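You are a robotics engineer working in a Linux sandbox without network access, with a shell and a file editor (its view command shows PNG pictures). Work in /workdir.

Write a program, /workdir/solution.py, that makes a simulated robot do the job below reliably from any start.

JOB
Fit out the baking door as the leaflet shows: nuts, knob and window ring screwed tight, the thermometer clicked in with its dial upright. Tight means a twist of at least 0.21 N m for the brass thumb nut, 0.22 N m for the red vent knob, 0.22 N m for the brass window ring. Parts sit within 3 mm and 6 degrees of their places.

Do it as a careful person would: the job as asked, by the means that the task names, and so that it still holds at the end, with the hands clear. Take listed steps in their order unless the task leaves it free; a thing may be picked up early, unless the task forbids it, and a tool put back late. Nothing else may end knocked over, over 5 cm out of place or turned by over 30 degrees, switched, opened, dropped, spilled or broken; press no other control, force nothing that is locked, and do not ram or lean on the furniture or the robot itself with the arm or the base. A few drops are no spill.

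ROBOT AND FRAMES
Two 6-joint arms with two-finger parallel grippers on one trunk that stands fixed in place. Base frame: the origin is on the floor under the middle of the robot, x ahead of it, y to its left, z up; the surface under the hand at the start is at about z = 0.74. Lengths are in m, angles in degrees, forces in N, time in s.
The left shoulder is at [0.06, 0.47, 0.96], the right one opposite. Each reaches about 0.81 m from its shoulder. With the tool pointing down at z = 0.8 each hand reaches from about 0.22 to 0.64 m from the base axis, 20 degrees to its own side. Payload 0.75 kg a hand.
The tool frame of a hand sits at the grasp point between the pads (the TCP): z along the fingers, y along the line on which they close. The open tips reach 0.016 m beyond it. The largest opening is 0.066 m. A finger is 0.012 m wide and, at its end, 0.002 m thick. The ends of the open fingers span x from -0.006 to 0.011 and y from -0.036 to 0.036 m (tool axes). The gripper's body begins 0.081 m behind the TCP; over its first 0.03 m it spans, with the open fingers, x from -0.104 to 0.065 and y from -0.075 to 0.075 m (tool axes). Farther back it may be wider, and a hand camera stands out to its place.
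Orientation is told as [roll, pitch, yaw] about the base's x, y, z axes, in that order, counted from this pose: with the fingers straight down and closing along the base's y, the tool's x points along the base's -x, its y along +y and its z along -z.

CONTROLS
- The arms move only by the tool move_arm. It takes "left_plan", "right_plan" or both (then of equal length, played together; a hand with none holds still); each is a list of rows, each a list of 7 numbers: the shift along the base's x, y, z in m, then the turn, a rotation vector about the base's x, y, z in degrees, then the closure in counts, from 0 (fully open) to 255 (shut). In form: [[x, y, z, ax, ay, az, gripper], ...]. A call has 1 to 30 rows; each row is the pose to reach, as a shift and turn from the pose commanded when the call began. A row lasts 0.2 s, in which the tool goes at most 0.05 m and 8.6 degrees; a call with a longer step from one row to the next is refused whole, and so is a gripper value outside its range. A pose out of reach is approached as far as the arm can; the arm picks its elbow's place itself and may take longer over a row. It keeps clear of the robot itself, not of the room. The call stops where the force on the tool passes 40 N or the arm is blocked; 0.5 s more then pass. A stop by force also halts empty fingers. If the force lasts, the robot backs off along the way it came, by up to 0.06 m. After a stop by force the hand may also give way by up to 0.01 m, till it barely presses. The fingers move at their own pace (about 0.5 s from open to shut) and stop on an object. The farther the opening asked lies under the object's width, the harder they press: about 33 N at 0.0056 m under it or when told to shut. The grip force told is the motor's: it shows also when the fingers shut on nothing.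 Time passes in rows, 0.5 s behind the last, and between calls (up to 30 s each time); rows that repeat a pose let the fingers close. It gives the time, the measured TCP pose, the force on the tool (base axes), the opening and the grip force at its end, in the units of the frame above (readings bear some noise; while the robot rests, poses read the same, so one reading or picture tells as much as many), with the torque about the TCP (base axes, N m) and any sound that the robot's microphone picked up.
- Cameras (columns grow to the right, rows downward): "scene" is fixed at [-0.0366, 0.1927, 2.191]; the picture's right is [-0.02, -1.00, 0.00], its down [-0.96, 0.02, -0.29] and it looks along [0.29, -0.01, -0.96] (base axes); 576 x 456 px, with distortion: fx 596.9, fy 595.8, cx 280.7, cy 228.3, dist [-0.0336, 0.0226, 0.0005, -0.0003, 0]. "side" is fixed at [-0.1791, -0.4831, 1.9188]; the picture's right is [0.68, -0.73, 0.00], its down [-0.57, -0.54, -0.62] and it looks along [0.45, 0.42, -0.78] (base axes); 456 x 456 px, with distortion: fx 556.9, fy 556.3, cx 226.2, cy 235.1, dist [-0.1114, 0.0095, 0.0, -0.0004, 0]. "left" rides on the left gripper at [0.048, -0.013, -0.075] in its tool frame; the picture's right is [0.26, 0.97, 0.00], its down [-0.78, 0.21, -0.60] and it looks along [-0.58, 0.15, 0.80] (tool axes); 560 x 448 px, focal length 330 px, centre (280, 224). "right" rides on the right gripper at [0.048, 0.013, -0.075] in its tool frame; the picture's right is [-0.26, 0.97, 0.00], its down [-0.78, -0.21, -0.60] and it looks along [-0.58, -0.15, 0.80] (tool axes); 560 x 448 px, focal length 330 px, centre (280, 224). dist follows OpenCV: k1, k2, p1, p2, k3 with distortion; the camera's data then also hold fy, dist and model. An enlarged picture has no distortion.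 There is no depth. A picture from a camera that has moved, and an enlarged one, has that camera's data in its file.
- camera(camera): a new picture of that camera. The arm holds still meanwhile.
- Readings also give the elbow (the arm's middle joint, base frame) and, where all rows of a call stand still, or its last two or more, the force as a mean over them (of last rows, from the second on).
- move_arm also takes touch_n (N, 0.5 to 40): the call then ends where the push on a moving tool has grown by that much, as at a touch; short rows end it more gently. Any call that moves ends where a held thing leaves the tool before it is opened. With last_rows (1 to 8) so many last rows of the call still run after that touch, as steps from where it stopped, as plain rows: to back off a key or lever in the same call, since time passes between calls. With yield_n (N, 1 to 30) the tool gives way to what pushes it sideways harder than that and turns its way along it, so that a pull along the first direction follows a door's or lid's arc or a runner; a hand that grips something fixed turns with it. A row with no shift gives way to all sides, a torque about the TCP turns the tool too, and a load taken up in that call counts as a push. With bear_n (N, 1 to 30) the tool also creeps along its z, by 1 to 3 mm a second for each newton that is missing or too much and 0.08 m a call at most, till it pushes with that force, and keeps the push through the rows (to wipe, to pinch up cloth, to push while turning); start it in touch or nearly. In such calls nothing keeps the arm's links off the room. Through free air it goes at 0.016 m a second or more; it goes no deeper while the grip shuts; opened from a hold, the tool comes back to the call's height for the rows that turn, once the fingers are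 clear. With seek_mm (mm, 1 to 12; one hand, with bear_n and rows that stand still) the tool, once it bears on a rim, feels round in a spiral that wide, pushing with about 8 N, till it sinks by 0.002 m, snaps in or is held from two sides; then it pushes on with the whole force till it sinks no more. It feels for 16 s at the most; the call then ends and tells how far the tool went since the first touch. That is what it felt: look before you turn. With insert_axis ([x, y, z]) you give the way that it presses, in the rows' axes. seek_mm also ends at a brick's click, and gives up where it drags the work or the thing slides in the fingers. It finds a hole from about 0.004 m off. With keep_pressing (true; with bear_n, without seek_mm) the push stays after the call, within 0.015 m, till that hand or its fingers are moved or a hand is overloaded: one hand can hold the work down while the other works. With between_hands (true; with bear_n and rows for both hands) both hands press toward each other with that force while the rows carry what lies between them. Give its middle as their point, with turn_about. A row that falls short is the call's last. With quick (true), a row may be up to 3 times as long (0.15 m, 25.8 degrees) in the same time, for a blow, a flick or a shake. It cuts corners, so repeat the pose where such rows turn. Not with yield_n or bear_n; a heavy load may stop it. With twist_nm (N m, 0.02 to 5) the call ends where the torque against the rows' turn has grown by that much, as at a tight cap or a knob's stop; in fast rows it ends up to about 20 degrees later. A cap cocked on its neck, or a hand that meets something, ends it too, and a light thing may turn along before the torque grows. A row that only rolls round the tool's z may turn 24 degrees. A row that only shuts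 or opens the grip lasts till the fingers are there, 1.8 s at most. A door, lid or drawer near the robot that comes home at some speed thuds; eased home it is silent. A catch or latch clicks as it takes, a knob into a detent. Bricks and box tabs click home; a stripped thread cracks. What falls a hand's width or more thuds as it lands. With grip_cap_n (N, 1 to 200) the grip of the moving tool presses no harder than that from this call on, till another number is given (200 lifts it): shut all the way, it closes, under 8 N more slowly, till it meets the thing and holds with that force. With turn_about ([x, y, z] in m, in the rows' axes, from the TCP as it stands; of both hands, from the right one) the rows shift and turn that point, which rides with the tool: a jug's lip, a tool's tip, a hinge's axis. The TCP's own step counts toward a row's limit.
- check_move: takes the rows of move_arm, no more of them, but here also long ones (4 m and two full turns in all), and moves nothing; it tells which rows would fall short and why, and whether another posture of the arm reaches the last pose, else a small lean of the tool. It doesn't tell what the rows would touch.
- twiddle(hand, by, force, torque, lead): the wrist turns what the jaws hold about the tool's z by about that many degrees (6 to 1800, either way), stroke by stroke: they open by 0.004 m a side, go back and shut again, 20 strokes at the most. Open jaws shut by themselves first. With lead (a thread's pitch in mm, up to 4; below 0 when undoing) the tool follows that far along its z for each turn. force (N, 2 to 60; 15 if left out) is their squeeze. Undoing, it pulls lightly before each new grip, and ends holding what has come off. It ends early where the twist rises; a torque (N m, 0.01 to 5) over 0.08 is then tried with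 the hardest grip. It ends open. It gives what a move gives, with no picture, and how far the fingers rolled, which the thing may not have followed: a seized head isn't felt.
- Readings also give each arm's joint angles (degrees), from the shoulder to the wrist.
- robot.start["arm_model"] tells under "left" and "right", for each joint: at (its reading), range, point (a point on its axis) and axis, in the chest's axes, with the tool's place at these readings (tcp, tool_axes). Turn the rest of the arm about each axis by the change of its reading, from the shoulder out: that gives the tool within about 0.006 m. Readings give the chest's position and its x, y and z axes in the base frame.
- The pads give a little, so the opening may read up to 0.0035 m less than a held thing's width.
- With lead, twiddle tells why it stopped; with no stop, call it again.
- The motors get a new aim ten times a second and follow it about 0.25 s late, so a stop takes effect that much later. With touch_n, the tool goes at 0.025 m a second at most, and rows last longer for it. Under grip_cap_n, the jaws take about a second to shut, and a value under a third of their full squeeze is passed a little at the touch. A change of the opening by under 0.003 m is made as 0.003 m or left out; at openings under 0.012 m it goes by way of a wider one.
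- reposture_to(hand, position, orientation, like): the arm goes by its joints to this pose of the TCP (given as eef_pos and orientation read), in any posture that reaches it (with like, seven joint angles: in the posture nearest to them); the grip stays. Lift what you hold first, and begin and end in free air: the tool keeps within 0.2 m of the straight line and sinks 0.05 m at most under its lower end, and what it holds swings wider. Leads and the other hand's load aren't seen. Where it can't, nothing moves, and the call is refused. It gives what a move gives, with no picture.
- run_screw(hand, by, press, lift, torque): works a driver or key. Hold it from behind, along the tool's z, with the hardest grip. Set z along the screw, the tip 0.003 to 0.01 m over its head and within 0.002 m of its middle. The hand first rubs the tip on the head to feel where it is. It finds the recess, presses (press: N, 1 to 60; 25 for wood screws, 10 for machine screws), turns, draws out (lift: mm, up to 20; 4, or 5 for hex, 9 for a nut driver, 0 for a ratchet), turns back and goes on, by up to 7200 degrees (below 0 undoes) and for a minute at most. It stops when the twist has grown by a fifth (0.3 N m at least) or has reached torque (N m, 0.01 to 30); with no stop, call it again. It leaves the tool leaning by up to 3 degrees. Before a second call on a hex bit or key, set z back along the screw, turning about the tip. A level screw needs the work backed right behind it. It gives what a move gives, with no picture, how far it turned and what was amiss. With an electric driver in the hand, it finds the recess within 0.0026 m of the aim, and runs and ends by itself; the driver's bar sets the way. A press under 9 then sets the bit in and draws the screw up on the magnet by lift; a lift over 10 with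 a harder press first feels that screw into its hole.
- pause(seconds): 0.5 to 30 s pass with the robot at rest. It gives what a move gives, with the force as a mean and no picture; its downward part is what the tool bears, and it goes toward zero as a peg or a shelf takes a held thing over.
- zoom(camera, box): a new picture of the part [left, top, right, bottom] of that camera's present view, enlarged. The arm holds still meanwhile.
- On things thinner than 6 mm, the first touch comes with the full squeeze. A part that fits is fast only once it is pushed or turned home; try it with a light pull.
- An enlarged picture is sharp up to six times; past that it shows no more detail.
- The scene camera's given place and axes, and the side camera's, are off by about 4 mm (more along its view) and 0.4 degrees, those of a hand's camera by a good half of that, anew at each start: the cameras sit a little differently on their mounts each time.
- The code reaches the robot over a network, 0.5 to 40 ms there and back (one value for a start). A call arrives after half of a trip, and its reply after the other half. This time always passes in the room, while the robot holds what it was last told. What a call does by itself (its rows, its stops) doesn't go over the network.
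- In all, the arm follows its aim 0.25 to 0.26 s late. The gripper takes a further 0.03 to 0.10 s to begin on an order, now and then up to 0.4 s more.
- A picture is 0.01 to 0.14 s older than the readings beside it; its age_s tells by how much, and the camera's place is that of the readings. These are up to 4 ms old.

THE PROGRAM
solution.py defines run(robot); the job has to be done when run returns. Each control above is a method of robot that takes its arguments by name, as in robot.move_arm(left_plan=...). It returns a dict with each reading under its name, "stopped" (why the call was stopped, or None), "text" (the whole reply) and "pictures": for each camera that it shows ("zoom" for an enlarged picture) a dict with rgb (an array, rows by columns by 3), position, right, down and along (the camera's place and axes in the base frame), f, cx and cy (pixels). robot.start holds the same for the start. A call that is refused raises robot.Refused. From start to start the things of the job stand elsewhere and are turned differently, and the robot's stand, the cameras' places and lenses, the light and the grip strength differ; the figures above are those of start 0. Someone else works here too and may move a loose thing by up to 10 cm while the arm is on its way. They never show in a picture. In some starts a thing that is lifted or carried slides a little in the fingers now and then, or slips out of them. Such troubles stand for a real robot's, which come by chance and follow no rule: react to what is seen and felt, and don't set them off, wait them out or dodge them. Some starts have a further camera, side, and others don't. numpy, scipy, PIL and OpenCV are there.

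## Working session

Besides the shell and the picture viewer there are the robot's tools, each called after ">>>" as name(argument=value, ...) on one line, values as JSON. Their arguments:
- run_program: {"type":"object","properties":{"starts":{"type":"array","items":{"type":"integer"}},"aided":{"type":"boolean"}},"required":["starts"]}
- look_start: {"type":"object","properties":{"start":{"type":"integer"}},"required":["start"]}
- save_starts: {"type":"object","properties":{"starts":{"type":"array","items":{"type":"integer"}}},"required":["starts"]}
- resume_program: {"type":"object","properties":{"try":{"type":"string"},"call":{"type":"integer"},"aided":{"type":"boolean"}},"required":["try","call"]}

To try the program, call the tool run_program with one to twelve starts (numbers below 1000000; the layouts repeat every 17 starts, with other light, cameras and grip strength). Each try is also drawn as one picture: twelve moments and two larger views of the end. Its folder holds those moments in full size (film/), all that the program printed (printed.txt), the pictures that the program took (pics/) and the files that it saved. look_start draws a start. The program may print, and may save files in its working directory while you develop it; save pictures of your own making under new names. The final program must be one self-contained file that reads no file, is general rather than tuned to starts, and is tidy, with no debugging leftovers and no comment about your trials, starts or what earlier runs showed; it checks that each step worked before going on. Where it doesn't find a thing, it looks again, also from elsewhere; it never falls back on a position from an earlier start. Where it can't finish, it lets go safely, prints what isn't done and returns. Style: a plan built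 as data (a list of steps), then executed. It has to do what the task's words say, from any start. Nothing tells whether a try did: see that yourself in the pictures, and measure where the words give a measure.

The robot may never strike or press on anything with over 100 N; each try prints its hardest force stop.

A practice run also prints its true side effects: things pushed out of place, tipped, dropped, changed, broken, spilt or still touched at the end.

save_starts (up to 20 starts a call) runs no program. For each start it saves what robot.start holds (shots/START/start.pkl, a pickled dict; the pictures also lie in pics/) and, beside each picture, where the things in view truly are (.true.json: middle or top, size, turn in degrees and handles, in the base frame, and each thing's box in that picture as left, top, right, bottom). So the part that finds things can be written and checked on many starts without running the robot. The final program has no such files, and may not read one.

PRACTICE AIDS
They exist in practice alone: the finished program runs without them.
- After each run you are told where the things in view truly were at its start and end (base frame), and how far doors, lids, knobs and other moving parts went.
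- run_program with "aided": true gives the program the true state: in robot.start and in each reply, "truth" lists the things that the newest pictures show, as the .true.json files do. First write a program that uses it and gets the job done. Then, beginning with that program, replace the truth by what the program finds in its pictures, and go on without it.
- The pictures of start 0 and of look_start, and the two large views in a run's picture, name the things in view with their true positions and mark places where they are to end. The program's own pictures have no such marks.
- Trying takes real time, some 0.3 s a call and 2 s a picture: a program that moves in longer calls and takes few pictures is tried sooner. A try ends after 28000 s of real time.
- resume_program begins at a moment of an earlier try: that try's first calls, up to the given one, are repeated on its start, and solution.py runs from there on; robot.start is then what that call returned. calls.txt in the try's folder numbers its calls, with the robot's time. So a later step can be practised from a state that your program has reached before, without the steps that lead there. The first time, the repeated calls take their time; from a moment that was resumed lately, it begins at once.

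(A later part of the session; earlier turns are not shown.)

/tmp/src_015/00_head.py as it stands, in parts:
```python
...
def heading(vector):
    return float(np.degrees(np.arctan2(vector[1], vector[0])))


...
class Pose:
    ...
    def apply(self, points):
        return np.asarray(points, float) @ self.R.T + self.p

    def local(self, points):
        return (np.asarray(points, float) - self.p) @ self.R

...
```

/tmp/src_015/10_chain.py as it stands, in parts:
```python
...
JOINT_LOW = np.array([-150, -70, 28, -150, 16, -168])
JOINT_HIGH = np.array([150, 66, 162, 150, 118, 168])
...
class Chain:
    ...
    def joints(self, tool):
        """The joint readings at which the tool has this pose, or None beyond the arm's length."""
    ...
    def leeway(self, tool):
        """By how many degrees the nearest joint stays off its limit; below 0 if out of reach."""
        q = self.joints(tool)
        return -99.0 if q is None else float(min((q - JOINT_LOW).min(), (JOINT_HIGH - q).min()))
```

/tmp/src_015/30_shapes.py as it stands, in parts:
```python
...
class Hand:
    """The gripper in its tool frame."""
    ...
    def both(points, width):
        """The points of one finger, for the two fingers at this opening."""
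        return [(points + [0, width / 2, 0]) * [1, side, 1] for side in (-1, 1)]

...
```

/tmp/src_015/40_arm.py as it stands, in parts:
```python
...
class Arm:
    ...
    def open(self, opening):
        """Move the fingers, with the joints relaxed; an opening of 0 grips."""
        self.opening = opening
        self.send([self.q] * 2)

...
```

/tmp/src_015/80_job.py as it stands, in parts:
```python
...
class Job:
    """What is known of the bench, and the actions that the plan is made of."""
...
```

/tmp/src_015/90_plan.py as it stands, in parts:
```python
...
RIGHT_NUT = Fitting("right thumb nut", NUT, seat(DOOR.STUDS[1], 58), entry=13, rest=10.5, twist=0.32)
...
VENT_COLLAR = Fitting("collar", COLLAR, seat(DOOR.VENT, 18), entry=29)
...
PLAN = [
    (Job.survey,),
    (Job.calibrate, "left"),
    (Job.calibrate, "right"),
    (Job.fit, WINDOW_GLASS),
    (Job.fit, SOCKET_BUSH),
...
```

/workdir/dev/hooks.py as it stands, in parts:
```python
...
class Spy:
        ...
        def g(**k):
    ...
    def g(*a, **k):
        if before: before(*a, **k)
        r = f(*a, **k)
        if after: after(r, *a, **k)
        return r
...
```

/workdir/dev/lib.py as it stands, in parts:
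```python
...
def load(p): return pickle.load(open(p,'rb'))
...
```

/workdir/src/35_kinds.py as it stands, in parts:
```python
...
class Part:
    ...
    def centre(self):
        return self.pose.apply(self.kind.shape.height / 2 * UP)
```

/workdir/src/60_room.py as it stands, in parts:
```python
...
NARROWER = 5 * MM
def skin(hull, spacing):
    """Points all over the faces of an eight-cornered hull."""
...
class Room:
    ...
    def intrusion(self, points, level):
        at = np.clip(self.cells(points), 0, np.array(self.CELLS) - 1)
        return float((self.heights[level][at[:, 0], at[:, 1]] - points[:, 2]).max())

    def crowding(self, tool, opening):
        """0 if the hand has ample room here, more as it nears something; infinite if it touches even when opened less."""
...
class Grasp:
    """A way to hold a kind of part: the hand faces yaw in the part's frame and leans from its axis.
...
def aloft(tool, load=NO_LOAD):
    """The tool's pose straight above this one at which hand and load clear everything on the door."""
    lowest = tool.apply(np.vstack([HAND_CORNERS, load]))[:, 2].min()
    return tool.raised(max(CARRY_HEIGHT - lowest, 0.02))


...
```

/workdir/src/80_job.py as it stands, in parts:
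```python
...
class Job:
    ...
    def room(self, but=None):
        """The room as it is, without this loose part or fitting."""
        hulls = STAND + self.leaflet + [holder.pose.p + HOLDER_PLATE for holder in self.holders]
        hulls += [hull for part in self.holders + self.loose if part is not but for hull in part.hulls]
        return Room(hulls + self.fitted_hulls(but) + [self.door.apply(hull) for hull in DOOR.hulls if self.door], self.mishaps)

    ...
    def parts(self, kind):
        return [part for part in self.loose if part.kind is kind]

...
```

```bash
cd /workdir; cat src/40_arm.py src/50_scan.py
```

```text
# ---------------------------------------------------------------------------------- one arm

FULL_OPENING = 0.066
TCP = np.zeros(3)


class Arm:
    """Moves one arm to true poses.

    A joint sticks until its aim leads it by more than its friction band, so each move adds that
    lead. Rows without a turn are followed most exactly, so fine moves are plain shifts.
    """
    STIFFNESS = np.array([3.2, 3.1, 5.2, 0.4, 1.2, 0.22])
    MOUNT_SIGMA = np.array([2.5, 2.5, 2.5, 0.25, 0.25, 0.25])

    def __init__(self, robot, side):
        self.robot, self.side = robot, side
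        self.outward = 1 if side == "left" else -1
        self.shoulder = np.array([0.06, 0.47 * self.outward, 0.96])
        self.nominal, self.chain = Chain(self.shoulder), Chain(self.shoulder)
        self.note(robot.start)
        self.opening = FULL_OPENING
        self.told_mount = self.read_pose.inverse() @ View(robot.start["pictures"][side]).told
        self.mount = self.told_mount
        self.errors = np.zeros(len(Chain.SIGMA) + 6)
        self.sightings = []
        self.heard = ""
        self.regain_aim()

    def note(self, reply):
        """Keep this arm's readings of a reply."""
        axes = Rotation.from_euler("xyz", reply[f"{self.side}_orientation"], degrees=True).as_matrix()
        self.read_pose = Pose(reply[f"{self.side}_eef_pos"], axes @ FINGERS_DOWN)
        self.q = self.nominal.joints(self.read_pose)
        self.joint_readings = list(reply[f"{self.side}_joint angles"])
        self.width = float(reply[f"{self.side}_grip_width"])
        self.twist = -float(self.read_pose.R[:, 2] @ reply[f"{self.side}_torque"])

    @property
    def tool(self):
        return self.chain.tool(self.q)

    @property
    def lead(self):
        return self.solved(self.nominal, self.aim) - self.q - self.sag(self.q)

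    def solved(self, chain, tool):
        q = chain.joints(tool)
        if q is None:
            raise Trouble(f"the {self.side} arm cannot reach that far")
        return q

    @staticmethod
    def sag(q):
        """The lead that each joint needs to bear the arm's weight."""
        upper, fore, hand = levers(q)
        return -np.array([0, 0.6 + 1.2 * upper + 0.2 * hand, 0.88 * fore + 0.13 * hand - 0.45, 0, 0.1 + 0.2 * hand, 0])

    @staticmethod
    def band(q):
        """The further lead at which each joint begins to move."""
        upper, fore, hand = levers(q)
        return np.array([0.17, 0.52 + 0.55 * abs(upper) + 0.3 * fore + 0.15 * hand, 0.52 + 0.08 * hand, 0.15, 0.3, 0.22])

    def miss(self, goal, tip=TCP):
        return goal.apply(tip) - self.tool.apply(tip)

    # -- motion

    def regain_aim(self):
        """Command the pose that is read, so that the commanded pose is known exactly."""
        angles = Rotation.from_matrix(self.read_pose.R @ FINGERS_DOWN).as_euler("xyz", degrees=True)
        self.aim, self.astray = self.read_pose, False
        self.note(self.robot.reposture_to(hand=self.side, position=self.aim.p.tolist(), orientation=angles.tolist(),
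                                          like=self.joint_readings))

    def follow(self, aims, **options):
        """Send these aims as rows, with more rows and calls where they lie far apart."""
        aims, closure = list(aims), 255 * (1 - self.opening / FULL_OPENING)
        while aims:
            rows = [np.zeros(6)]
            while aims and norm(rows[-1][3:]) < 150:
                row = aims[0].offset_from(self.aim) * np.repeat([MM, 1], 3)
                shift, turn = np.split(row - rows[-1], 2)
                rolls = norm(shift) < 0.02 * MM and norm(np.cross(turn, aims[0].R[:, 2])) < 0.02
                parts = int(1 + max(norm(shift) / 0.049, norm(turn) / (23.5 if rolls else 8.5)))
                if len(rows) + parts > 31 and len(rows) > 1:
                    break
                rows += list(np.linspace(rows[-1], row, parts + 1)[1:])
                end = aims.pop(0)
            plan = [np.r_[row, closure].round(6).tolist() for row in rows[1:]]
            reply = self.robot.move_arm(**{f"{self.side}_plan": plan}, **options)
            self.note(reply)
            self.heard += reply["text"]
            self.aim = end
            if reply["stopped"] or "out of reach" in reply["text"]:
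                self.aim, self.astray = self.nominal.tool(self.q + self.sag(self.q)), True
                raise Stopped(f"the {self.side} arm {reply['stopped'] or 'fell short'}")

    def send(self, aims, **options):
        """Lead the aim through these joint angles."""
        poses, last = [], self.q + self.lead
        for q in aims:
            change = np.abs(q - last)
            parts = int(1 + max(change[:5].max() / 8, change[5] / (23 if change[:5].max() < 1e-4 else 8)))
            poses += [self.nominal.tool(step + self.sag(step)) for step in np.linspace(last, q, parts + 1)[1:]]
            last = q
        self.follow(poses, **options)

    def shift(self, *shifts):
        self.follow([self.aim.shifted(shift) for shift in shifts])

    def slide(self, way):
        """Shift in short rows."""
        self.shift(*np.linspace(0, 1, int(2 + norm(way) / (4 * MM)))[1:, None] * way)

    def drive(self, path, push=0, **options):
        """Take the joints through a path; push is a further lead."""
        last, lead = self.q, np.clip(self.lead, -self.band(self.q), self.band(self.q))
        aims = []
        for q in path:
            step = np.where(np.abs(q - last) > 0.02, q - last, 0)
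            ahead = np.where(step != 0, np.sign(step) * self.band(q), lead)
            if not aims and np.abs(ahead - lead).max() > 0.5:
                aims.append(last + lead + 0.8 * (ahead - lead) + push)
            last, lead = last + step, ahead
            aims.append(last + lead + push)
        self.send(aims, **options)
        if norm(self.miss(self.chain.tool(last))) > 0.02:
            self.relax()
            raise Trouble(f"the {self.side} arm is held up")

    def relax(self):
        """Stop pushing: friction alone holds the arm where it is."""
        self.send([self.q])

    def pushing(self, tip, newtons):
        """The joints' leads with which this point of the tool frame presses straight down."""
        sinking = np.array([self.tool.apply(tip) - self.chain.tool(self.q + 0.01 * e).apply(tip) for e in np.eye(6)])
        levers = np.degrees(sinking[:, 2] / 0.01)
        return newtons * levers / self.STIFFNESS + np.clip(levers / 0.1, -1, 1) * self.band(self.q)

    def glide(self, goal, step=0.03):
        """Move in a straight line, slowing toward the end."""
        start, way = self.tool, goal.offset_from(self.tool)
        count = int(1 + 1.4 * max(norm(way[:3]) * MM / step, norm(way[3:]) / 8))
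        shares = np.sin(np.pi / 2 * np.arange(1, count + 1) / count)
        self.drive([self.solved(self.chain, start.nudged(share * way)) for share in shares])

    def swing(self, *stations):
        """Move joint by joint through these joint angles."""
        path, last = [], self.q
        for q in stations:
            way = self.chain.tool(q).offset_from(self.chain.tool(last))
            count = int(1 + max(norm(way[:3]) / 40, norm(way[3:]) / 7.5, np.abs(q - last).max() / 9))
            path += [last + (q - last) * (k + 1) / count for k in range(count)]
            last = q
        self.drive(path + [last])

    def settle(self, goal, tip, within):
        """Come down onto the goal, again and again from the same side, until the tip stands over its place."""
        self.glide(goal, 0.015)
        sinking = self.solved(self.nominal, self.read_pose.raised(-0.01)) - self.q
        sense = np.array([1, 1, np.sign(sinking[2]), 0, 0, 0])
        back = self.nominal.links(self.q - sense * (2.3 * self.band(self.q) + 0.15))[1] - self.nominal.links(self.q)[1]
        back = back * min(1, 0.04 / norm(back)) + 5 * MM * UP
        for _ in range(6):
            miss = self.miss(goal, tip)
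            if norm(miss) > 0.012:
                self.glide(goal, 0.015)
                continue
            self.shift(*(miss + share * back for share in (0.8, 1, 0.6, 0.3, 0.12, 0.04, 0)))
            miss = self.miss(goal, tip)
            if norm(miss[:2]) < within and abs(miss[2]) < 2 * MM:
                return

    def press(self, tip, newtons, wiggle=0):
        """Press straight down for a moment, rolling to and fro by wiggle."""
        lead, push = self.lead, self.pushing(tip, newtons)
        rising = [self.q + lead + share * (push - lead) for share in (0.4, 0.7, 1)]
        self.send(rising + [rising[-1] + turn * wiggle * np.eye(6)[5] for turn in (1, -1, 0)])

    def open(self, opening):
        """Move the fingers, with the joints relaxed; an opening of 0 grips."""
        self.opening = opening
        self.send([self.q] * 2)

    # -- the hand camera

    def look(self, points=None):
        """A picture from the hand camera, enlarged around these points if any are given."""
        if points is None:
            picture = self.robot.camera(camera=self.side)["pictures"][self.side]
        else:
            local = (self.tool @ self.mount).local(points)
            pixels = np.array([280, 224]) + 330 * local[:, :2] / np.maximum(local[:, 2:], 0.01)
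            half = np.array([1.25, 1]) * np.clip((np.ptp(pixels, axis=0) / [2.5, 2]).max(), 50, 224)
            middle = np.clip((pixels.min(0) + pixels.max(0)) / 2, half, [560, 448] - half)
            box = np.r_[middle - half, middle + half].tolist()
            picture = self.robot.zoom(camera=self.side, box=box)["pictures"]["zoom"]
        view = View(picture)
        self.read_pose = view.told @ self.told_mount.inverse()
        self.q = self.nominal.joints(self.read_pose)
        view.pose = self.tool @ self.mount
        for hull in Hand.jaws(self.width):
            view.cover(self.tool.apply(hull), view.f / 110)
        return view

    def sight_fingers(self):
        """Find where the camera truly sits on the hand from the fingers' edges."""
        view = self.look()
        view.free[:] = 1
        match = Match(view, Hand.outline(self.width), lambda x: self.told_mount.nudged(x).inverse(),
                      self.MOUNT_SIGMA, (16, 10, 5, 3, 2), faint=5)
        if match.share < 0.6:
            return False
        self.sightings.append((None, self.told_mount.nudged(match.x), match.covariance(0.1, 0.02)))
        self.calibrate()
        return True

    def calibrate(self):
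        """Fit the arm's and the camera's errors to all the camera poses that were measured."""
        def misses(errors):
            chain, mount = Chain(self.shoulder, errors[:-6]), self.told_mount.nudged(errors[-6:])
            return np.concatenate([weight @ (mount if q is None else chain.tool(q) @ mount).offset_from(seen)
                                   for (q, seen, _), weight in zip(self.sightings, weights)] + [errors / sigma])

        sigma = np.r_[Chain.SIGMA, self.MOUNT_SIGMA]
        weights = [np.linalg.inv(np.linalg.cholesky(spread)) for _, _, spread in self.sightings]
        self.errors = least_squares(misses, self.errors, loss="soft_l1", f_scale=2.5, x_scale=sigma, max_nfev=12).x
        self.chain, self.mount = Chain(self.shoulder, self.errors[:-6]), self.told_mount.nudged(self.errors[-6:])

    def sight_door(self, door, hiding=(), rough=False):
        """Measure the camera's pose against the door and let the arm's model agree with it here.

        Gives whether the door was found; None if too little of it is in sight.
        """
        view = self.look()
        for hull in hiding:
            view.cover(hull, 3)
        if rough:
            view.pose = turned_onto_spots(view, door.apply(DOOR.RIVETS))
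        sigma, reaches = ([12, 12, 12, 3, 3, 3], (14, 9, 6, 3, 2)) if rough else ([2, 2, 2, 0.5, 0.5, 0.5], (8, 5, 3, 2))
        match = Match(view, DOOR.outline, lambda x: view.pose.nudged(x).inverse() @ door, sigma, reaches)
        if match.share < 0.6 or match.count < (90 if rough else 35):
            return False if match.share < 0.4 and len(match.rows) > 60 else None
        self.sightings.append((self.q, view.pose.nudged(match.x), match.covariance(0.25, 0.05)))
        self.calibrate()
        eye = self.tool @ self.mount
        match = Match(view, DOOR.outline, lambda x: eye.nudged(x).inverse() @ door, [0.3] * 3 + [0.05] * 3, (3, 2))
        self.chain.base = eye.nudged(match.x) @ eye.inverse() @ self.chain.base
        return True


# ---------------------------------------------------------------------------------- the bench from above

CELL, TILE = 0.8 * MM, 460


def from_above(eye, far_left, rows, columns, picture_of):
    """The bench as a camera at eye would see it if it looked straight down, pieced together from tiles.

    picture_of gives a view that shows these four corners of a tile, or None.
    """
    cy, cx = (far_left - eye[:2]) / CELL
    picture = dict(rgb=np.zeros((rows * TILE, columns * TILE, 3), np.uint8), f=(eye[2] - TABLE) / CELL, cx=cx, cy=cy,
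                   position=eye, right=[0, -1, 0], down=[-1, 0, 0], along=-UP)
    plan = View(picture)
    corners = np.float32([(0, 0), (TILE, 0), (TILE, TILE), (0, TILE)])
    for row, column in np.ndindex(rows, columns):
        points = np.array([plan.on_level(pixel, TABLE) for pixel in corners + TILE * np.array([column, row])])
        tile = picture_of(points)
        if tile:
            warp = cv2.getPerspectiveTransform(np.float32(tile.project(points)), corners)
            picture["rgb"][row * TILE:(row + 1) * TILE, column * TILE:(column + 1) * TILE] = cv2.warpPerspective(
                tile.rgb, warp, (TILE, TILE), flags=cv2.INTER_CUBIC)
    return View(picture)


def overview(robot):
    """The whole bench, from enlarged pictures of the fixed camera."""
    def enlarged(points):
        pixels = scene.project(points)
        box = np.r_[np.maximum(pixels.min(0) - 3, 0), np.minimum(pixels.max(0) + 3, scene.size)]
        if (box[2:] - box[:2]).min() > 20:
            return View(robot.zoom(camera="scene", box=box.tolist())["pictures"]["zoom"])

    scene = View(robot.start["pictures"]["scene"])
    return from_above(scene.pose.p, np.array([0.88, 0.82]), 2, 4, enlarged)


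def close_up(arm, middle):
    """The piece of bench round this place, from the hand camera."""
    view = arm.look()
    return from_above(view.pose.p, middle[:2] + TILE * CELL / 2, 1, 1, lambda points: view)


class Survey:
    """Finds things in an overview by their colour and silhouette.

    A colour is given by samples: the logarithms of red and blue against green and of the
    brightness, each relative to the bench's own.
    """
    COLOURS = {"bench": [(0, 0, 0), (0, 0, -0.5), (0.02, -0.05, -0.25), (-0.03, 0.03, -0.3)],
               "teal": [(-0.03, 0.15, 0.27), (0.02, 0.2, 0.1)],
               "white": [(0.2, 0.19, 0.62), (0.15, 0.24, 0.4), (0.13, 0.08, 0), (0.15, 0.2, 0), (0.12, 0.08, -0.35)],
               "brass": [(0.41, -0.8, 0.25), (0.25, -0.7, -0.4), (0.36, -0.5, 0.2), (0.15, -0.4, -0.4)],
               "wood": [(0.5, -0.19, 0.04), (0.42, -0.22, -0.5), (0.42, -0.12, 0.3)],
               "red": [(0.93, 0.16, -0.45), (0.7, 0.1, -0.1)],
               "iron": [(0.25, 0.2, -0.52)]}

    def __init__(self, plan):
        self.plan = plan
        small = cv2.resize(plan.smooth, None, fx=0.5, fy=0.5, interpolation=cv2.INTER_AREA) + 2
        green = (small[..., 1] > 1.05 * small[..., 0]) & (small[..., 1] > 1.2 * small[..., 2])
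        ratios = np.log(small / np.median(small[green], axis=0))
        tones = ratios[..., [0, 2, 1]] - ratios[..., 1:2] * np.float32([1, 1, 0])
        gaps = np.array([np.min([((tones - np.float32(sample)) ** 2) @ np.float32([1, 1, 0.05]) for sample in samples], 0)
                         for samples in self.COLOURS.values()])
        self.masks = {name: np.uint8(gaps.argmin(0) == k) for k, name in enumerate(self.COLOURS)}
        bench = cv2.morphologyEx(self.masks["bench"], cv2.MORPH_OPEN, np.ones((15, 15)))
        cv2.fillConvexPoly(bench, cv2.convexHull(cv2.findNonZero(bench)), 1)
        self.masks["any"] = 1 - self.masks["bench"]
        for mask in self.masks.values():
            mask *= bench

    def draw(self, image, hulls, value, corner=0, margin=0):
        for hull in hulls:
            outline = cv2.convexHull(np.int32(8 * ((self.plan.project(hull) - 0.5) / 2 - corner)))
            cv2.fillConvexPoly(image, outline, value, shift=3)
            if margin:
                cv2.polylines(image, [outline], True, value, 2 * margin, shift=3)
        return image

    def ignore(self, hulls, colours=None, margin=2):
        for colour in colours or self.masks:
            self.draw(self.masks[colour], hulls, 0, margin=margin)

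    def blobs(self, colour, least, most):
        """The middle (a pixel of the overview), the reach and the filled picture of each patch of about this area."""
        mask = cv2.morphologyEx(self.masks[colour], cv2.MORPH_OPEN, np.ones((2, 2)))
        for contour in cv2.findContours(mask, cv2.RETR_EXTERNAL, cv2.CHAIN_APPROX_SIMPLE)[0]:
            if least < cv2.contourArea(contour) * (2 * CELL) ** 2 < most:
                middle, reach = cv2.minEnclosingCircle(contour)
                yield 2 * np.array(middle), reach, cv2.drawContours(self.masks[colour].copy(), [contour], 0, 1, -1)

    def overlay(self, mask, hulls, pose, reach):
        """Shift the thing to where its silhouette covers the mask best; gives a score up to 1 and that pose."""
        hulls = [pose.apply(hull) for hull in hulls]
        pixels = self.plan.project(np.vstack(hulls)) / 2
        corner, reach = np.floor(pixels.min(0)) - 5, int(reach)
        size = (pixels.max(0) - corner + 6).astype(int)
        inside = self.draw(np.zeros(size[::-1], np.float32), hulls, 1, corner)
        around = cv2.dilate(inside, np.ones((7, 7))) - cv2.dilate(inside, np.ones((2, 2)))
        window = cv2.warpAffine(mask, np.c_[np.eye(2), reach - corner], tuple(map(int, size + 2 * reach)))
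        scores = cv2.matchTemplate(np.float32(window), inside / inside.sum() - around / around.sum(), cv2.TM_CCORR)
        _, score, _, at = cv2.minMaxLoc(scores)
        return score, pose.shifted(np.r_[2 * CELL * (reach - np.array(at[::-1])), 0])

    def find_door(self):
        fits = [self.overlay(mask, DOOR.hulls[:1], Pose(self.plan.on_level(middle, TABLE), rot_z(yaw)), 40)
                for middle, _, mask in self.blobs("iron", 0.05, 0.3) for yaw in range(-90, 91, 5)]
        score, door = max(fits, key=lambda fit: fit[0], default=(0, None))
        if score < 0.5:
            raise Trouble("the door is not to be seen")
        match = Match(self.plan, DOOR.outline, lambda x: self.plan.pose.inverse() @ door.nudged(x),
                      [10, 10, 0.01, 0.001, 0.001, 3], (14, 9, 5, 3, 2))
        return door.nudged(match.x)

    def find_leaflet(self):
        """The leaflet's hulls, from the two corners on which it stands."""
        solid = cv2.morphologyEx(self.masks["any"], cv2.MORPH_CLOSE, np.ones((3, 3)))
        solid = cv2.morphologyEx(solid, cv2.MORPH_OPEN, np.ones((37, 61)))
        contours = cv2.findContours(solid, cv2.RETR_EXTERNAL, cv2.CHAIN_APPROX_SIMPLE)[0]
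        if not contours:
            return []
        edge = np.array([self.plan.on_level(2 * pixel, TABLE) for pixel in max(contours, key=cv2.contourArea)[:, 0]])
        left, right = (edge[(edge @ [-1, side, 0]).argmax()] for side in (0.5, -0.5))
        return [Pose((left + right) / 2, rot_z(heading(left - right) - 90)).apply(hull) for hull in LEAFLET]

    def candidates(self, kind, door):
        """For each patch that may be such a part: how well it fits, and the part."""
        shape = kind.shape
        area = shape.radius ** 2 if isinstance(shape, Turned) else shape.size[0] * shape.size[1] / np.pi
        for middle, reach, mask in self.blobs(kind.colour, (0.3 if kind is THERMOMETER else 0.8) * area, 0.004 + 6 * area):
            level = DOOR.level(door, self.plan.on_level(middle, TABLE + DOOR.TOP))
            place = self.plan.on_level(middle, level + shape.height / 3) - shape.height / 3 * UP
            for tilt in kind.tilts:
                yaws = np.arange(0, kind.period, 4) if kind.period else np.arange(0, 360, 12) if tilt % 180 else [0]
                guesses = [kind.resting(place, yaw, tilt) for yaw in yaws]
                fits = sorted((self.overlay(mask, shape.hulls, guess, 0.6 * reach + 4) for guess in guesses),
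                              key=lambda fit: -fit[0])
                for score, pose in fits[:len(fits) if kind is DISC else 3]:
                    if score > 0.4:
                        pose, match = refine(self.plan, shape, pose, [2, 2, 0.01, 0.01, 0.01, 5], 2 * MM)
                        unusual = tilt == 180 or tilt > 0 and kind is not THERMOMETER
                        yield score + 0.6 * match.share - 0.15 * unusual, Part(kind, pose)

    def find_parts(self, wanted, door):
        """Share out the patches among the wanted kinds, so that all fit as well as may be."""
        found = [candidate for kind in dict.fromkeys(wanted) for candidate in self.candidates(kind, door)]
        leaders, fits = [], {}
        for score, part in sorted(found, key=lambda candidate: -candidate[0]):
            shared = [k for k, other in enumerate(leaders)
                      if norm(part.centre - other.centre) < max(0.025, min(other.kind.shape.radius + 0.005, 0.05))]
            leaders += [] if shared else [part]
            fits.setdefault((part.kind, shared[0] if shared else len(leaders) - 1), (score, part))
        scores = np.array([[fits.get((kind, k), [0])[0] for k in range(len(leaders) + 1)] for kind in wanted])
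        chosen = zip(*linear_sum_assignment(scores.reshape(len(wanted), len(leaders) + 1), maximize=True))
        return [fits[wanted[row], k][1] for row, k in chosen if scores[row, k] > 0.8]
```

```bash
cd /workdir; cat dev/hooks.py dev/t1.py dev/h1.py dev/ed.py dev/build.py; cat dev/fake.py | head -80
```

```text
import pickle as _pk, time as _time, traceback as _tb, sys as _sys
np.set_printoptions(precision=2, suppress=True, linewidth=220)
_OUT = open('dev.txt', 'w'); _REC = []; _RAW = []; _T = [0.0]; _N = [0]; _LAST = {}; _T0 = _time.time()
def log(*a):
    print('[%d %.0f]' % (_N[0], _T[0]), *a, file=_OUT, flush=True)
class Spy:
    def __init__(s, robot): s._r = robot; s.start = robot.start; s.Refused = robot.Refused
    def __getattr__(s, name):
        f = getattr(s._r, name)
        def g(**k):
            r = f(**k); _N[0] += 1
            if r.get('time') is not None: _T[0] = r['time']
            if name not in ('camera', 'zoom'):
                _LAST['r'] = r; _RAW.append((_N[0], name, k, {a: b for a, b in r.items() if a not in ('pictures', 'text', 'truth', 'arm_model')}, r['text'] if 'stop' in r['text'] or 'short' in r['text'] else ''))
                head = r['text'].split('time:')[0].strip(); tail = [l for l in r['text'].split('chest axes')[-1].split('\n')[1:] if not l.startswith('stops so far')]
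                if head or r.get('stopped') or tail: log('  TEXT', name, r.get('stopped'), '|', head, '|', tail)
            if r.get('truth'): _LAST['truth'] = r['truth']
            return r
        return g
def _wrap(owner, name, after, before=None):
    f = owner[name] if isinstance(owner, dict) else getattr(owner, name)
    def g(*a, **k):
        if before: before(*a, **k)
        r = f(*a, **k)
        if after: after(r, *a, **k)
        return r
    g.__name__ = name; g.__doc__ = f.__doc__
    if isinstance(owner, dict): owner[name] = g
    else: setattr(owner, name, g)
def _keep(tag, view, **more):
    _REC.append(dict(tag=tag, n=_N[0], png=cv2.imencode('.jpg', view.rgb, [cv2.IMWRITE_JPEG_QUALITY, 97])[1].tobytes(), f=view.f, c=view.centre, p=view.pose.p, R=view.pose.R, free=np.packbits(view.free), **more))
NAMES = {'long ceramic spacer': SPACER, 'wooden handle bar': BAR, 'steel vent disc': DISC, 'short brass collar': COLLAR, 'round sight glass': GLASS,
         'stepped ceramic bush': BUSH, 'brass thumb nut': NUT, 'red vent knob': KNOB, 'brass window ring': RING, 'oven thermometer': THERMOMETER}
def _true(kind):
    T = _LAST.get('truth') or []; d = [t for t in T if 'door' in t['name']]
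    if d: _LAST['door'] = d[0]
    d = _LAST.get('door')
    return [((np.array(t['centre']) - [*d['centre'][:2], TABLE]) * 1e3, t['yaw'], t['tilt']) for t in T if NAMES.get(t['name']) is kind] if d else []
def _kind(shape): return [k for k in KINDS if k.shape.hulls is shape.hulls][0]
_DEPTH = [0]
def _fit_log(tag, r, view, shape, g):
    pose, m = r; kind = _kind(shape)
    log(tag, _sys._getframe(3).f_code.co_name, kind.name, 'share %.2f n %d sc %.2f' % (m.share, m.count, m.scatter), 'd', pose.offset_from(g), 'tilt %.1f' % pose.tilt, 'T', _true(kind))
    _keep(kind.name, view, how=_sys._getframe(3).f_code.co_name, pp=pose.p, pR=pose.R, gp=g.p, gR=g.R, px=m.pixels(m.rows[:, :3], m.x) if m.count else None, good=m.good if m.count else None)
_wrap(globals(), 'locate', lambda r, view, shape, guesses, *a, **k: _fit_log('locate', r, view, shape, guesses[len(guesses) // 2]))
_wrap(globals(), 'refine', lambda r, view, shape, g, *a, **k: _fit_log('refine', r, view, shape, g) if _sys._getframe(2).f_code.co_name == 'sight_held' else None)
_sd = Arm.sight_door
def _sight_door(self, *a, **k):
    t = self.tool; r = _sd(self, *a, **k); log('door', self.side, r, self.tool.offset_from(t)); return r
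Arm.sight_door = _sight_door
def _F(a): return np.array(_LAST['r'][a.side + '_ft_force'])
_wrap(Arm, 'glide', lambda r, self, goal, *a, **k: log('  glide', self.side[0], 'z %.1f' % (goal.p[2] * 1e3), 'miss', goal.offset_from(self.tool), 'w %.1f' % (self.width * 1e3)))
_wrap(Arm, 'settle', lambda r, self, goal, tip, w: log('  settle', self.miss(goal, tip) * 1e3, goal.offset_from(self.tool)[3:], 'q', self.q.round(0)))
_P = {}
def _b(self, *a, **k): _P['t'] = self.tool
_wrap(Arm, 'slide', lambda r, self, way: log('  slide', way * 1e3, 'went', self.tool.offset_from(_P['t']), 'F', _F(self)), _b)
_wrap(Arm, 'press', lambda r, self, tip, n, **k: log('  press', n, 'went', self.tool.offset_from(_P['t']), 'F', _F(self)), _b)
_wrap(Arm, 'open', lambda r, self, o: log('  open %.0f' % (o * 1e3), 'w %.1f' % (self.width * 1e3), _LAST['r'][self.side + '_grip_force'], 'went', self.tool.offset_from(_P['t'])), _b)
_wrap(Arm, 'swing', lambda r, self, *st: log('  swing', self.side[0], len(st), 'q', self.q.round(0), 'miss', self.chain.tool(st[-1]).offset_from(self.tool)))
_wrap(globals(), 'lower', lambda r, arm, home, tip, *a: log('lowered %.1f' % (r * 1e3), 'miss', arm.miss(home, tip) * 1e3, home.offset_from(arm.tool)[3:]))
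_wrap(globals(), 'needle_heading', lambda r, *a: log('needle', r))
_wrap(globals(), 'turning_grasp', lambda r, *a: log('turning', r[0].side, r[1].yaw, r[1].lean, r[2]))
_wrap(Strokes, 'twist_by', lambda r, s, turn, n=0: log('  twist_by %.0f' % turn, n, 'at %.1f' % s.angle, 'twist', r if r is None else round(r, 3), 'raw %.2f' % s.arm.twist, 'lead %.2f' % s.arm.lead[5], 'off', s.offset * 1e3, 'F', _F(s.arm), 'w %.1f' % (s.arm.width * 1e3), 'z %.1f' % (s.part.pose.p[2] * 1e3)))
_wrap(Strokes, 'grip_at', lambda r, s, a: log('  grip_at %.0f' % a, 'off', s.offset * 1e3, s.tool(a).offset_from(s.arm.tool)[3:]))
_wrap(Strokes, 'turn', None, lambda s, t: log('  turn %.1f' % t))
_wrap(Strokes, 'tighten', lambda r, s, *a: log('tightened %.1f' % (r * 1e3), a))
_wrap(Job, 'search', None, lambda s, k: log('search', k.name))
_wrap(globals(), 'close_up', lambda r, *a: _keep('close_up', r))
_nh = needle_heading
def needle_heading(view, pose):
    _keep('needle', view, pp=pose.p, pR=pose.R); return _nh(view, pose)
_wrap(Job, 'take', None, lambda s, arm, g, part: log('take', part.kind.name, arm.side, g.yaw, g.lean, g.roll, part.pose.p * 1e3, 'tilt %.0f' % part.pose.tilt))
_wrap(Job, 'put', None, lambda s, t, *a, **k: log('put', s.door.local(t.p) * 1e3, 'yaw %.0f tilt %.0f' % (t.yaw, t.tilt)))
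_wrap(Job, 'sight_seated', lambda r, s, arm, f: log('seated', f.name, r is not None, '%.1f' % (s.heights[f] * 1e3)))
_wrap(globals(), 'overview', lambda r, *a: _keep('overview', r))
def dump():
    _pk.dump(_REC, open('rec.pkl', 'wb')); _pk.dump(_RAW, open('raw.pkl', 'wb'))
def run(robot):
    robot = Spy(robot); job = Job(robot); fails = []
    try:
        for step in PLAN:
            action, *args = step; name = describe(step)
            for attempt in range(ATTEMPTS):
                log('=====', name, attempt, 'real %.0f' % (_time.time() - _T0))
                try:
                    if attempt: job.recover()
                    action(job, *args)
                    if action.__name__ == 'survey': log('door', job.door.p, job.door.yaw, [(p.kind.name, (p.pose.p * 1e3).round(), round(p.pose.tilt)) for p in job.loose + job.holders])
                    break
                except (Trouble, robot.Refused) as e:
                    log('TROUBLE', e, [f.name for f in _tb.extract_tb(e.__traceback__) if f.name != 'g'][1:]); fails.append(name + ': ' + str(e)[:50])
                    if attempt == 1 and action.__name__ == 'screw': job.recover(); break
            else:
                if action.__name__ in ('screw', 'click', 'turn_upright'): job.recover(); continue
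                break
            dump()
    except Exception: log(_tb.format_exc()); print(_tb.format_exc()[-500:])
    dump(); print(_N[0], 'calls', '%.0f s' % (_time.time() - _T0), fails)
"""python3 dev/h1.py layouts seeds [move]: plans the whole job with random arm errors"""
exec(open('/workdir/dev/lib.py').read())
import time
SC=load('/workdir/dev/scenes.pkl')
class A:
    def __init__(s,side,rng):
        s.side=side;s.outward=1 if side=='left' else -1;s.shoulder=np.array([.06,.47*s.outward,.96])
        s.nominal=Chain(s.shoulder);s.chain=Chain(s.shoulder,np.clip(rng.normal(size=16),-1.8,1.8)*np.array([1.2,1.2,1.2,3.5,3.5,3.5,6,6,6,.4,.4,1,1,.3,.3,.3]))
def make(L,seed,move=False):
    rng=np.random.default_rng(seed*100+L);sc=SC[L];j=Job.__new__(Job);j.arms=[A(s,rng) for s in('left','right')]
    j.door=Pose(*sc['door']).nudged([*rng.normal(size=2)*2,0,0,0,rng.normal()*.5]);j.leaflet=sc['leaflet'];j.holders=[Part(HOLDERS[k],Pose(p,R)) for k,p,R in sc['holders']]
    j.loose=[Part(KINDS[k],Pose(p,R).nudged([*rng.normal(size=2)*1.5,0,0,0,0])) for k,p,R in sc['parts']];j.heights={};j.mishaps=[];j.load=None
    if move:
        for p in j.loose:
            for _ in range(30):
                d=rot_z(rng.uniform(0,360))[:,0]*rng.uniform(.04,.1);q=Part(p.kind,p.pose.shifted(d));pts=np.vstack([skin(h,.006) if len(h)==8 else h for h in q.hulls]);pts[:,2]=TABLE+.001
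                if (p.pose.tilt>20 or p.kind is not THERMOMETER) and j.room(p).intrusion(pts,2)<0 and .22<q.centre[0]<.72 and abs(q.centre[1])<.66: p.pose=q.pose;break
    return j
def plan(j,verbose=False):
    out=[]
    for step in PLAN:
        if len(step)<2 or not isinstance(step[1],Fitting): continue
        f=step[1]
        if step[0] is Job.fit:
            part=None
            for leg in range(4):
                routes=[(Router(j.arms,j.room(p),f.kind).route(p.pose,j.door@f.seat,j.door),p) for p in ([part] if part else j.parts(f.kind))]
                (cost,*l),part=min(routes,key=lambda r:r[0][0])
                if cost==np.inf: out.append('%s:INF%s'%(f.name,(part.centre[:2]*1e3).round()));break
                arm,g,t,last=l
                if verbose or cost>70 and leg==0: out.append('%s:%.0f%s %d/%d%s'%(f.name,cost,arm.side[0],g.yaw,g.lean,'' if last else '>'))
                if last:break
                part.pose=t
            else: out.append(f.name+':LOOP')
            j.loose.remove(part);j.heights[f]=0.006 if f.twist else .02 if f is DIAL else 0
        elif step[0] is not Job.turn_upright:
            try:
                arm,g,span=turning_grasp(j.arms,j.room(f),f.kind,j.seated(f).pose)
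                if verbose or span<70: out.append('turn %s:%s lean %d span %d q3 %.0f'%(f.name,arm.side[0],g.lean,span,min(arm.chain.joints(replace(g,yaw=g.yaw-a).tool(j.seated(f).pose))[2] for a in (0,span/2,span))))
            except Trouble: out.append('turn %s:INF'%f.name)
            j.heights[f]=0
    return out
if __name__=='__main__':
    for L in eval(sys.argv[1]):
        for seed in eval(sys.argv[2]):
            t=time.time();r=plan(make(L,seed,len(sys.argv)>3 and sys.argv[3]=='m'),len(sys.argv)>3 and sys.argv[3]=='v');print(L,seed,'%.0fs'%(time.time()-t),'; '.join(r),flush=True)
def edit(p,*pairs):
    s=open(p).read()
    for a,b in pairs:
        assert s.count(a)==1,(p,a[:60],s.count(a))
        s=s.replace(a,b)
    open(p,'w').write(s)
def between(p,a,b,new):
    s=open(p).read();i=s.index(a);j=s.index(b,i) if b else len(s)
    open(p,'w').write(s[:i]+new+s[j:])
"""python3 dev/build.py [tail.py ...]: concatenates src (+ dev hooks and tails) into solution.py"""
import glob,sys
s=''.join(open(f).read() for f in sorted(glob.glob('/workdir/src/*.py')))
if len(sys.argv)>1:
    s+='\n\n'+open('/workdir/dev/hooks.py').read()
    for t in sys.argv[1:]:s+='\n\n'+open(t).read()
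compile(s,'s','exec');open('/workdir/solution.py','w').write(s);print(len(s.splitlines()),'lines')
"""kinematic stand-in: checks that a dev program runs up to its first picture"""
import sys,pickle,os,numpy as np
from scipy.spatial.transform import Rotation as Rot
os.chdir('/tmp');ns={};exec(compile(open('/workdir/solution.py').read(),'solution.py','exec'),ns)
n=int(sys.argv[1]);import json
class R:
    class Refused(Exception):pass
    def __init__(s):
        s.start=pickle.load(open(f'/workdir/shots/{n}/start.pkl','rb'));s.start['truth']=json.load(open(f'/workdir/shots/{n}/pics/000_scene.true.json'))['things'];s.r=dict(s.start)
    def move_arm(s,**k):
        for h in('left','right'):
            P=k.get(h+'_plan')
            if P:
                P=np.array(P);assert len(P)<=30;Q=np.vstack([np.zeros(7),P]);assert np.linalg.norm(np.diff(Q[:,:3],axis=0),axis=1).max()<=.05
                r=Rot.from_rotvec(Q[:,3:6],degrees=True);assert np.degrees((r[1:]*r[:-1].inv()).magnitude()).max()<=24
                s.r[h+'_eef_pos']=np.array(s.r[h+'_eef_pos'])+P[-1,:3];s.r[h+'_orientation']=(r[-1]*Rot.from_euler('xyz',s.r[h+'_orientation'],degrees=True)).as_euler('xyz',degrees=True);print(h,len(P),end=';')
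        return s.r
    def reposture_to(s,**k):return s.r
    def camera(s,camera):return s.r
    def zoom(s,camera,box):return {'pictures':{'zoom':s.r['pictures'][camera]}}
ns['run'](R())
```

View /workdir/start0/pics/000_scene.png

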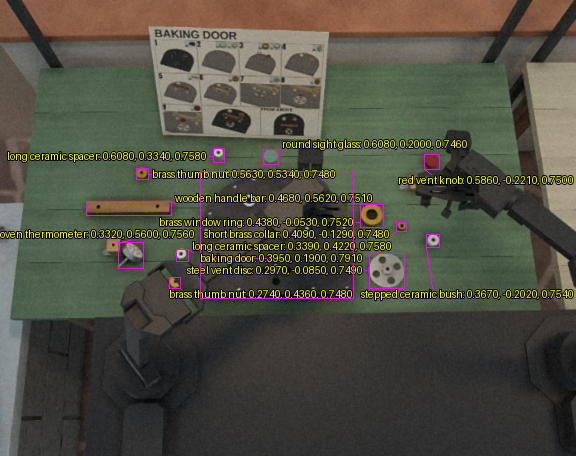

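```bash
cd /workdir; export OMP_NUM_THREADS=1; cat dev/lib.py; cat > dev/h2.py <<'E'
import sys
exec(open('/workdir/dev/h1.py').read().split("if __name__")[0])
def why(arm,room,g,pose):
    tool=g.tool(pose)
    if tool.R[2,2]>-0.48: return 'flat'
    q=arm.chain.joints(tool)
    if q is None or q[2]<33: return 'far'
    if arm.chain.leeway(tool)<0: return 'lim%d'%(np.minimum(q-JOINT_LOW,JOINT_HIGH-q).argmin()+1)
    up=aloft(tool, tool.local(pose.apply(np.vstack(g.kind.shape.hulls))))
    if min(arm.chain.leeway(tool),4+arm.chain.leeway(up))<2: return 'lift'
    c=room.crowding(tool,g.opening)
    if c<np.inf: return 'ok%d'%c
    w=g.opening-NARROWER
    r=[room.intrusion(tool.apply(np.vstack(Hand.both(room.FINGER,w))),0),room.intrusion(tool.apply(np.vstack(Hand.both(room.CARRIAGE,w))),1)]+[room.intrusion(tool.apply(skin(h,.014)),1) for h in Hand.BODY]
    k=int(np.argmax(r));return '%s%.0f'%(['fin','car','rail','mot','cam','wr'][k],r[k]*1e3)
for L,seed,fit in ((4,1,VENT_COLLAR),(4,2,VENT_COLLAR),(10,1,RIGHT_NUT),(10,2,RIGHT_NUT)):
    j=make(L,seed)
    for st in PLAN:
        if len(st)>1 and st[1] is fit: break
        if st[0] is Job.fit: j.heights[st[1]]=0; j.loose.remove(min(j.parts(st[1].kind),key=lambda p:p.centre[0]))
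    part=j.parts(fit.kind)[0];room=j.room(part);print(L,seed,part.pose.p,'door',j.door.p,j.door.yaw,'local',j.door.local(part.pose.p))
    for arm in j.arms:
        h=heading(part.pose.p-arm.shoulder)
        for lean in (24,32,40,48,56,-32,-40,-48):
            ys=[15*round(h/15)+d+(180 if lean<0 else 0) for d in range(-60,61,15)]
            w=[why(arm,room,Grasp(fit.kind,y-part.pose.yaw,lean),part.pose) for y in ys]
            if set(w)!={'far'}: print('  ',arm.side,lean,' '.join('%6s'%x for x in w))
E
python3 dev/h2.py
```

```text
import glob,pickle,json,sys,os
for _f in sorted(glob.glob('/workdir/src/*.py')):
    exec(compile(open(_f).read(),_f,'exec'))
np.set_printoptions(precision=2,suppress=True,linewidth=200)
def load(p): return pickle.load(open(p,'rb'))
def tp(r,h):return Pose(r[h+'_eef_pos'],Rotation.from_euler('xyz',r[h+'_orientation'],degrees=True).as_matrix()@FINGERS_DOWN)
def truth(s): return json.load(open('/workdir/shots/%d/pics/000_scene.true.json'%(s%17)))['things']

def recview(e):
    rgb=cv2.imdecode(np.frombuffer(e['png'],np.uint8),1); R=e['R']
    v=View(dict(rgb=rgb,f=e['f'],cx=e['c'][0]+.5,cy=e['c'][1]+.5,position=e['p'],right=R[:,0],down=R[:,1],along=R[:,2]))
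    v.free=np.unpackbits(e['free'])[:rgb.shape[0]*rgb.shape[1]].reshape(rgb.shape[:2]).copy(); return v
4 1 [ 0.62 -0.02  0.74] door [0.39 0.09 0.74] 0.28940893529264383 local [ 0.23 -0.1   0.  ]
   left 48    far    far    far   lim2   lim2   lim2    far    far    far
   left 56    far    far    far   lim2   lim5   lim5   lim2    far    far
   left -40    far    far    far    far   lim6    far    far    far    far
   left -48    far    far    far   lim2   lim2   lim2   lim2    far    far
   right 40    far    far    far   lim2   lim2    far    far    far    far
   right 48    far    far   lim2   lim5   lim5   lim2    far    far    far
   right 56    far    far   lim2   lim5   lim5   lim2    far    far    far
   right -40    far    far    far   lim2   lim2    far    far    far    far
   right -48    far    far   lim2   lim5   lim5   lim2    far    far    far
4 2 [ 0.62 -0.02  0.74] door [0.39 0.09 0.74] -1.123839558459456 local [ 0.23 -0.1   0.  ]
   left 48    far    far    far    far   lim2    far    far    far    far
   left 56    far    far    far   lim2   lim5   lim2    far    far    far
   left -48    far    far    far    far   lim2   lim2    far    far    far
   right 40    far    far    far   lim2   lim2    far    far    far    far
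   right 48    far    far   lim2   lim5   lim5   lim2    far    far    far
   right 56    far    far   lim2   lim5   lim5   lim2   lim2    far    far
   right -40    far    far    far   lim2   lim2   lim2    far    far    far
   right -48    far    far   lim2   lim5   lim5   lim2    far    far    far
10 1 [0.61 0.06 0.74] door [0.41 0.03 0.74] -1.037632958696577 local [ 0.2   0.03 -0.  ]
   left 32    far    far   lim2   lim2   lim2   lim2    far    far    far
   left 40    far   lim2   lift  cam27  cam36   lift   lim2    far    far
   left 48    far   lim2  car24   lim5   lim5  cam50   lim2    far    far
   left 56    far   lim2  car36   lim5   lim5  cam65   lim2    far    far
   left -32    far    far   lim2   lim2   lim2   lim2    far    far    far
   left -40    far   lim2   lift  mot17  mot54   lift   lim2    far    far
   left -48    far   lim2  mot37   lim5   lim5  mot74   lim2    far    far
   right 56    far    far    far   lim2   lim2   lim2    far    far    far
   right -48    far    far    far    far   lim6    far    far    far    far
10 2 [0.61 0.06 0.74] door [0.41 0.04 0.74] -0.5796958580916998 local [ 0.2   0.02 -0.  ]
   left 32    far    far   lim2   lim2   lim2   lim2    far    far    far
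   left 40    far    far   lift  cam27  cam36   lift    far    far    far
   left 48    far   lim2  car24   lim5   lim5  cam50   lim2    far    far
   left 56    far   lim2  car36   lim5   lim5  cam65   lim2    far    far
   left -32    far    far   lim2   lim6   lim2   lim2    far    far    far
   left -40    far   lim2   lift  mot17  mot54   lift   lim2    far    far
   left -48    far   lim2  mot37   lim5   lim5  mot74   lim2    far    far
```

```bash
cd /workdir; python3 -c "
import pickle
s=pickle.load(open('shots/0/start.pkl','rb'))
for j in s['arm_model']['left']['joints'] if 'joints' in s['arm_model']['left'] else s['arm_model']['left']: print(j)
"; grep -n "JOINT_LOW\|JOINT_HIGH" -r /tmp/src_015 dev/*.py | head; ls runs | tail -30
```

```text
at
range
point
axis
slides
tcp
tool_axes
/tmp/src_015/10_chain.py:5:JOINT_LOW = np.array([-150, -70, 28, -150, 16, -168])
/tmp/src_015/10_chain.py:6:JOINT_HIGH = np.array([150, 66, 162, 150, 118, 168])
/tmp/src_015/10_chain.py:68:        return -99.0 if q is None else float(min((q - JOINT_LOW).min(), (JOINT_HIGH - q).min()))
dev/h2.py:8:    if arm.chain.leeway(tool)<0: return 'lim%d'%(np.minimum(q-JOINT_LOW,JOINT_HIGH-q).argmin()+1)
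009_start5
011_start1
011_start11
011_start3
011_start7
012_start11
012_start14
012_start15
012_start16
012_start3
012_start7
013_start1
013_start15
013_start2
013_start3
013_start5
013_start7
014_start2
015_start34
015_start38
015_start40
015_start42
015_start43
015_start44
015_start45
015_start46
015_start47
015_start48
015_start50
015_start54
```

```bash
cd /workdir; python3 -c "
import pickle
s=pickle.load(open('shots/0/start.pkl','rb'))
m=s['arm_model']['left']
for k in m: print(k,m[k])
"; python3 - <<'E'
import json,glob,numpy as np
for L in range(17):
    T=json.load(open('/workdir/shots/%d/pics/000_scene.true.json'%L))['things']
    out=[]
    for t in T:
        c=np.array(t['centre']);d=min(np.hypot(c[0]-.06,c[1]-y) for y in(.47,-.47))
        if d>.63 and 'door' not in t['name'] and 'leaflet' not in t['name']: out.append('%s %.0f,%.0f d%.0f'%(t['name'].split()[-1],c[0]*1e3,c[1]*1e3,d*1e3))
    print(L,out)
E
```

```text
at [51.49, 14.67, 0.0, 73.79, -0.03, 92.24, 51.38]
range [[-175.0, 175.0], [-104.0, 70.0], [0.0, 0.0], [2.0, 178.0], [-175.0, 175.0], [-105.0, 126.0], [-175.0, 175.0]]
point [[0.06, 0.47, -0.048], [0.06, 0.47, 0.0], [0.06, 0.47, 0.0], [0.1432, 0.3655, 0.2751], [0.2676, 0.209, 0.2805], [0.3299, 0.1308, 0.2832], [0.3291, 0.1318, 0.1785]]
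axis [[0.0, 0.0, -1.0], [0.7825, 0.6226, 0.0], [0.0, 0.0, 0.0], [0.7825, 0.6226, 0.0], [-0.6224, 0.7823, -0.027], [0.7825, 0.6226, 0.0005], [0.0072, -0.0098, 0.9999]]
slides [False, False, False, False, False, False, False]
tcp [0.3285, 0.1327, 0.0835]
tool_axes [[-1.0, 0.0012, 0.0064], [0.0013, 1.0, 0.0098], [-0.0064, 0.0098, -0.9999]]
0 []
1 ['spacer 606,132 d642', 'glass 602,-35 d695']
2 ['knob 616,-114 d660']
3 ['spacer 714,367 d662', 'bush 686,-171 d694']
4 ['collar 622,-10 d726', 'ring 607,69 d678']
5 []
6 ['bush 605,89 d665']
7 ['bush 620,-142 d649']
8 ['glass 621,-172 d635']
9 []
10 ['nut 600,62 d677', 'knob 682,-204 d676']
11 ['bush 661,-160 d676']
12 ['ring 657,-92 d707']
13 ['glass 599,-139 d633']
14 ['ring 588,-105 d642']
15 []
16 []
```

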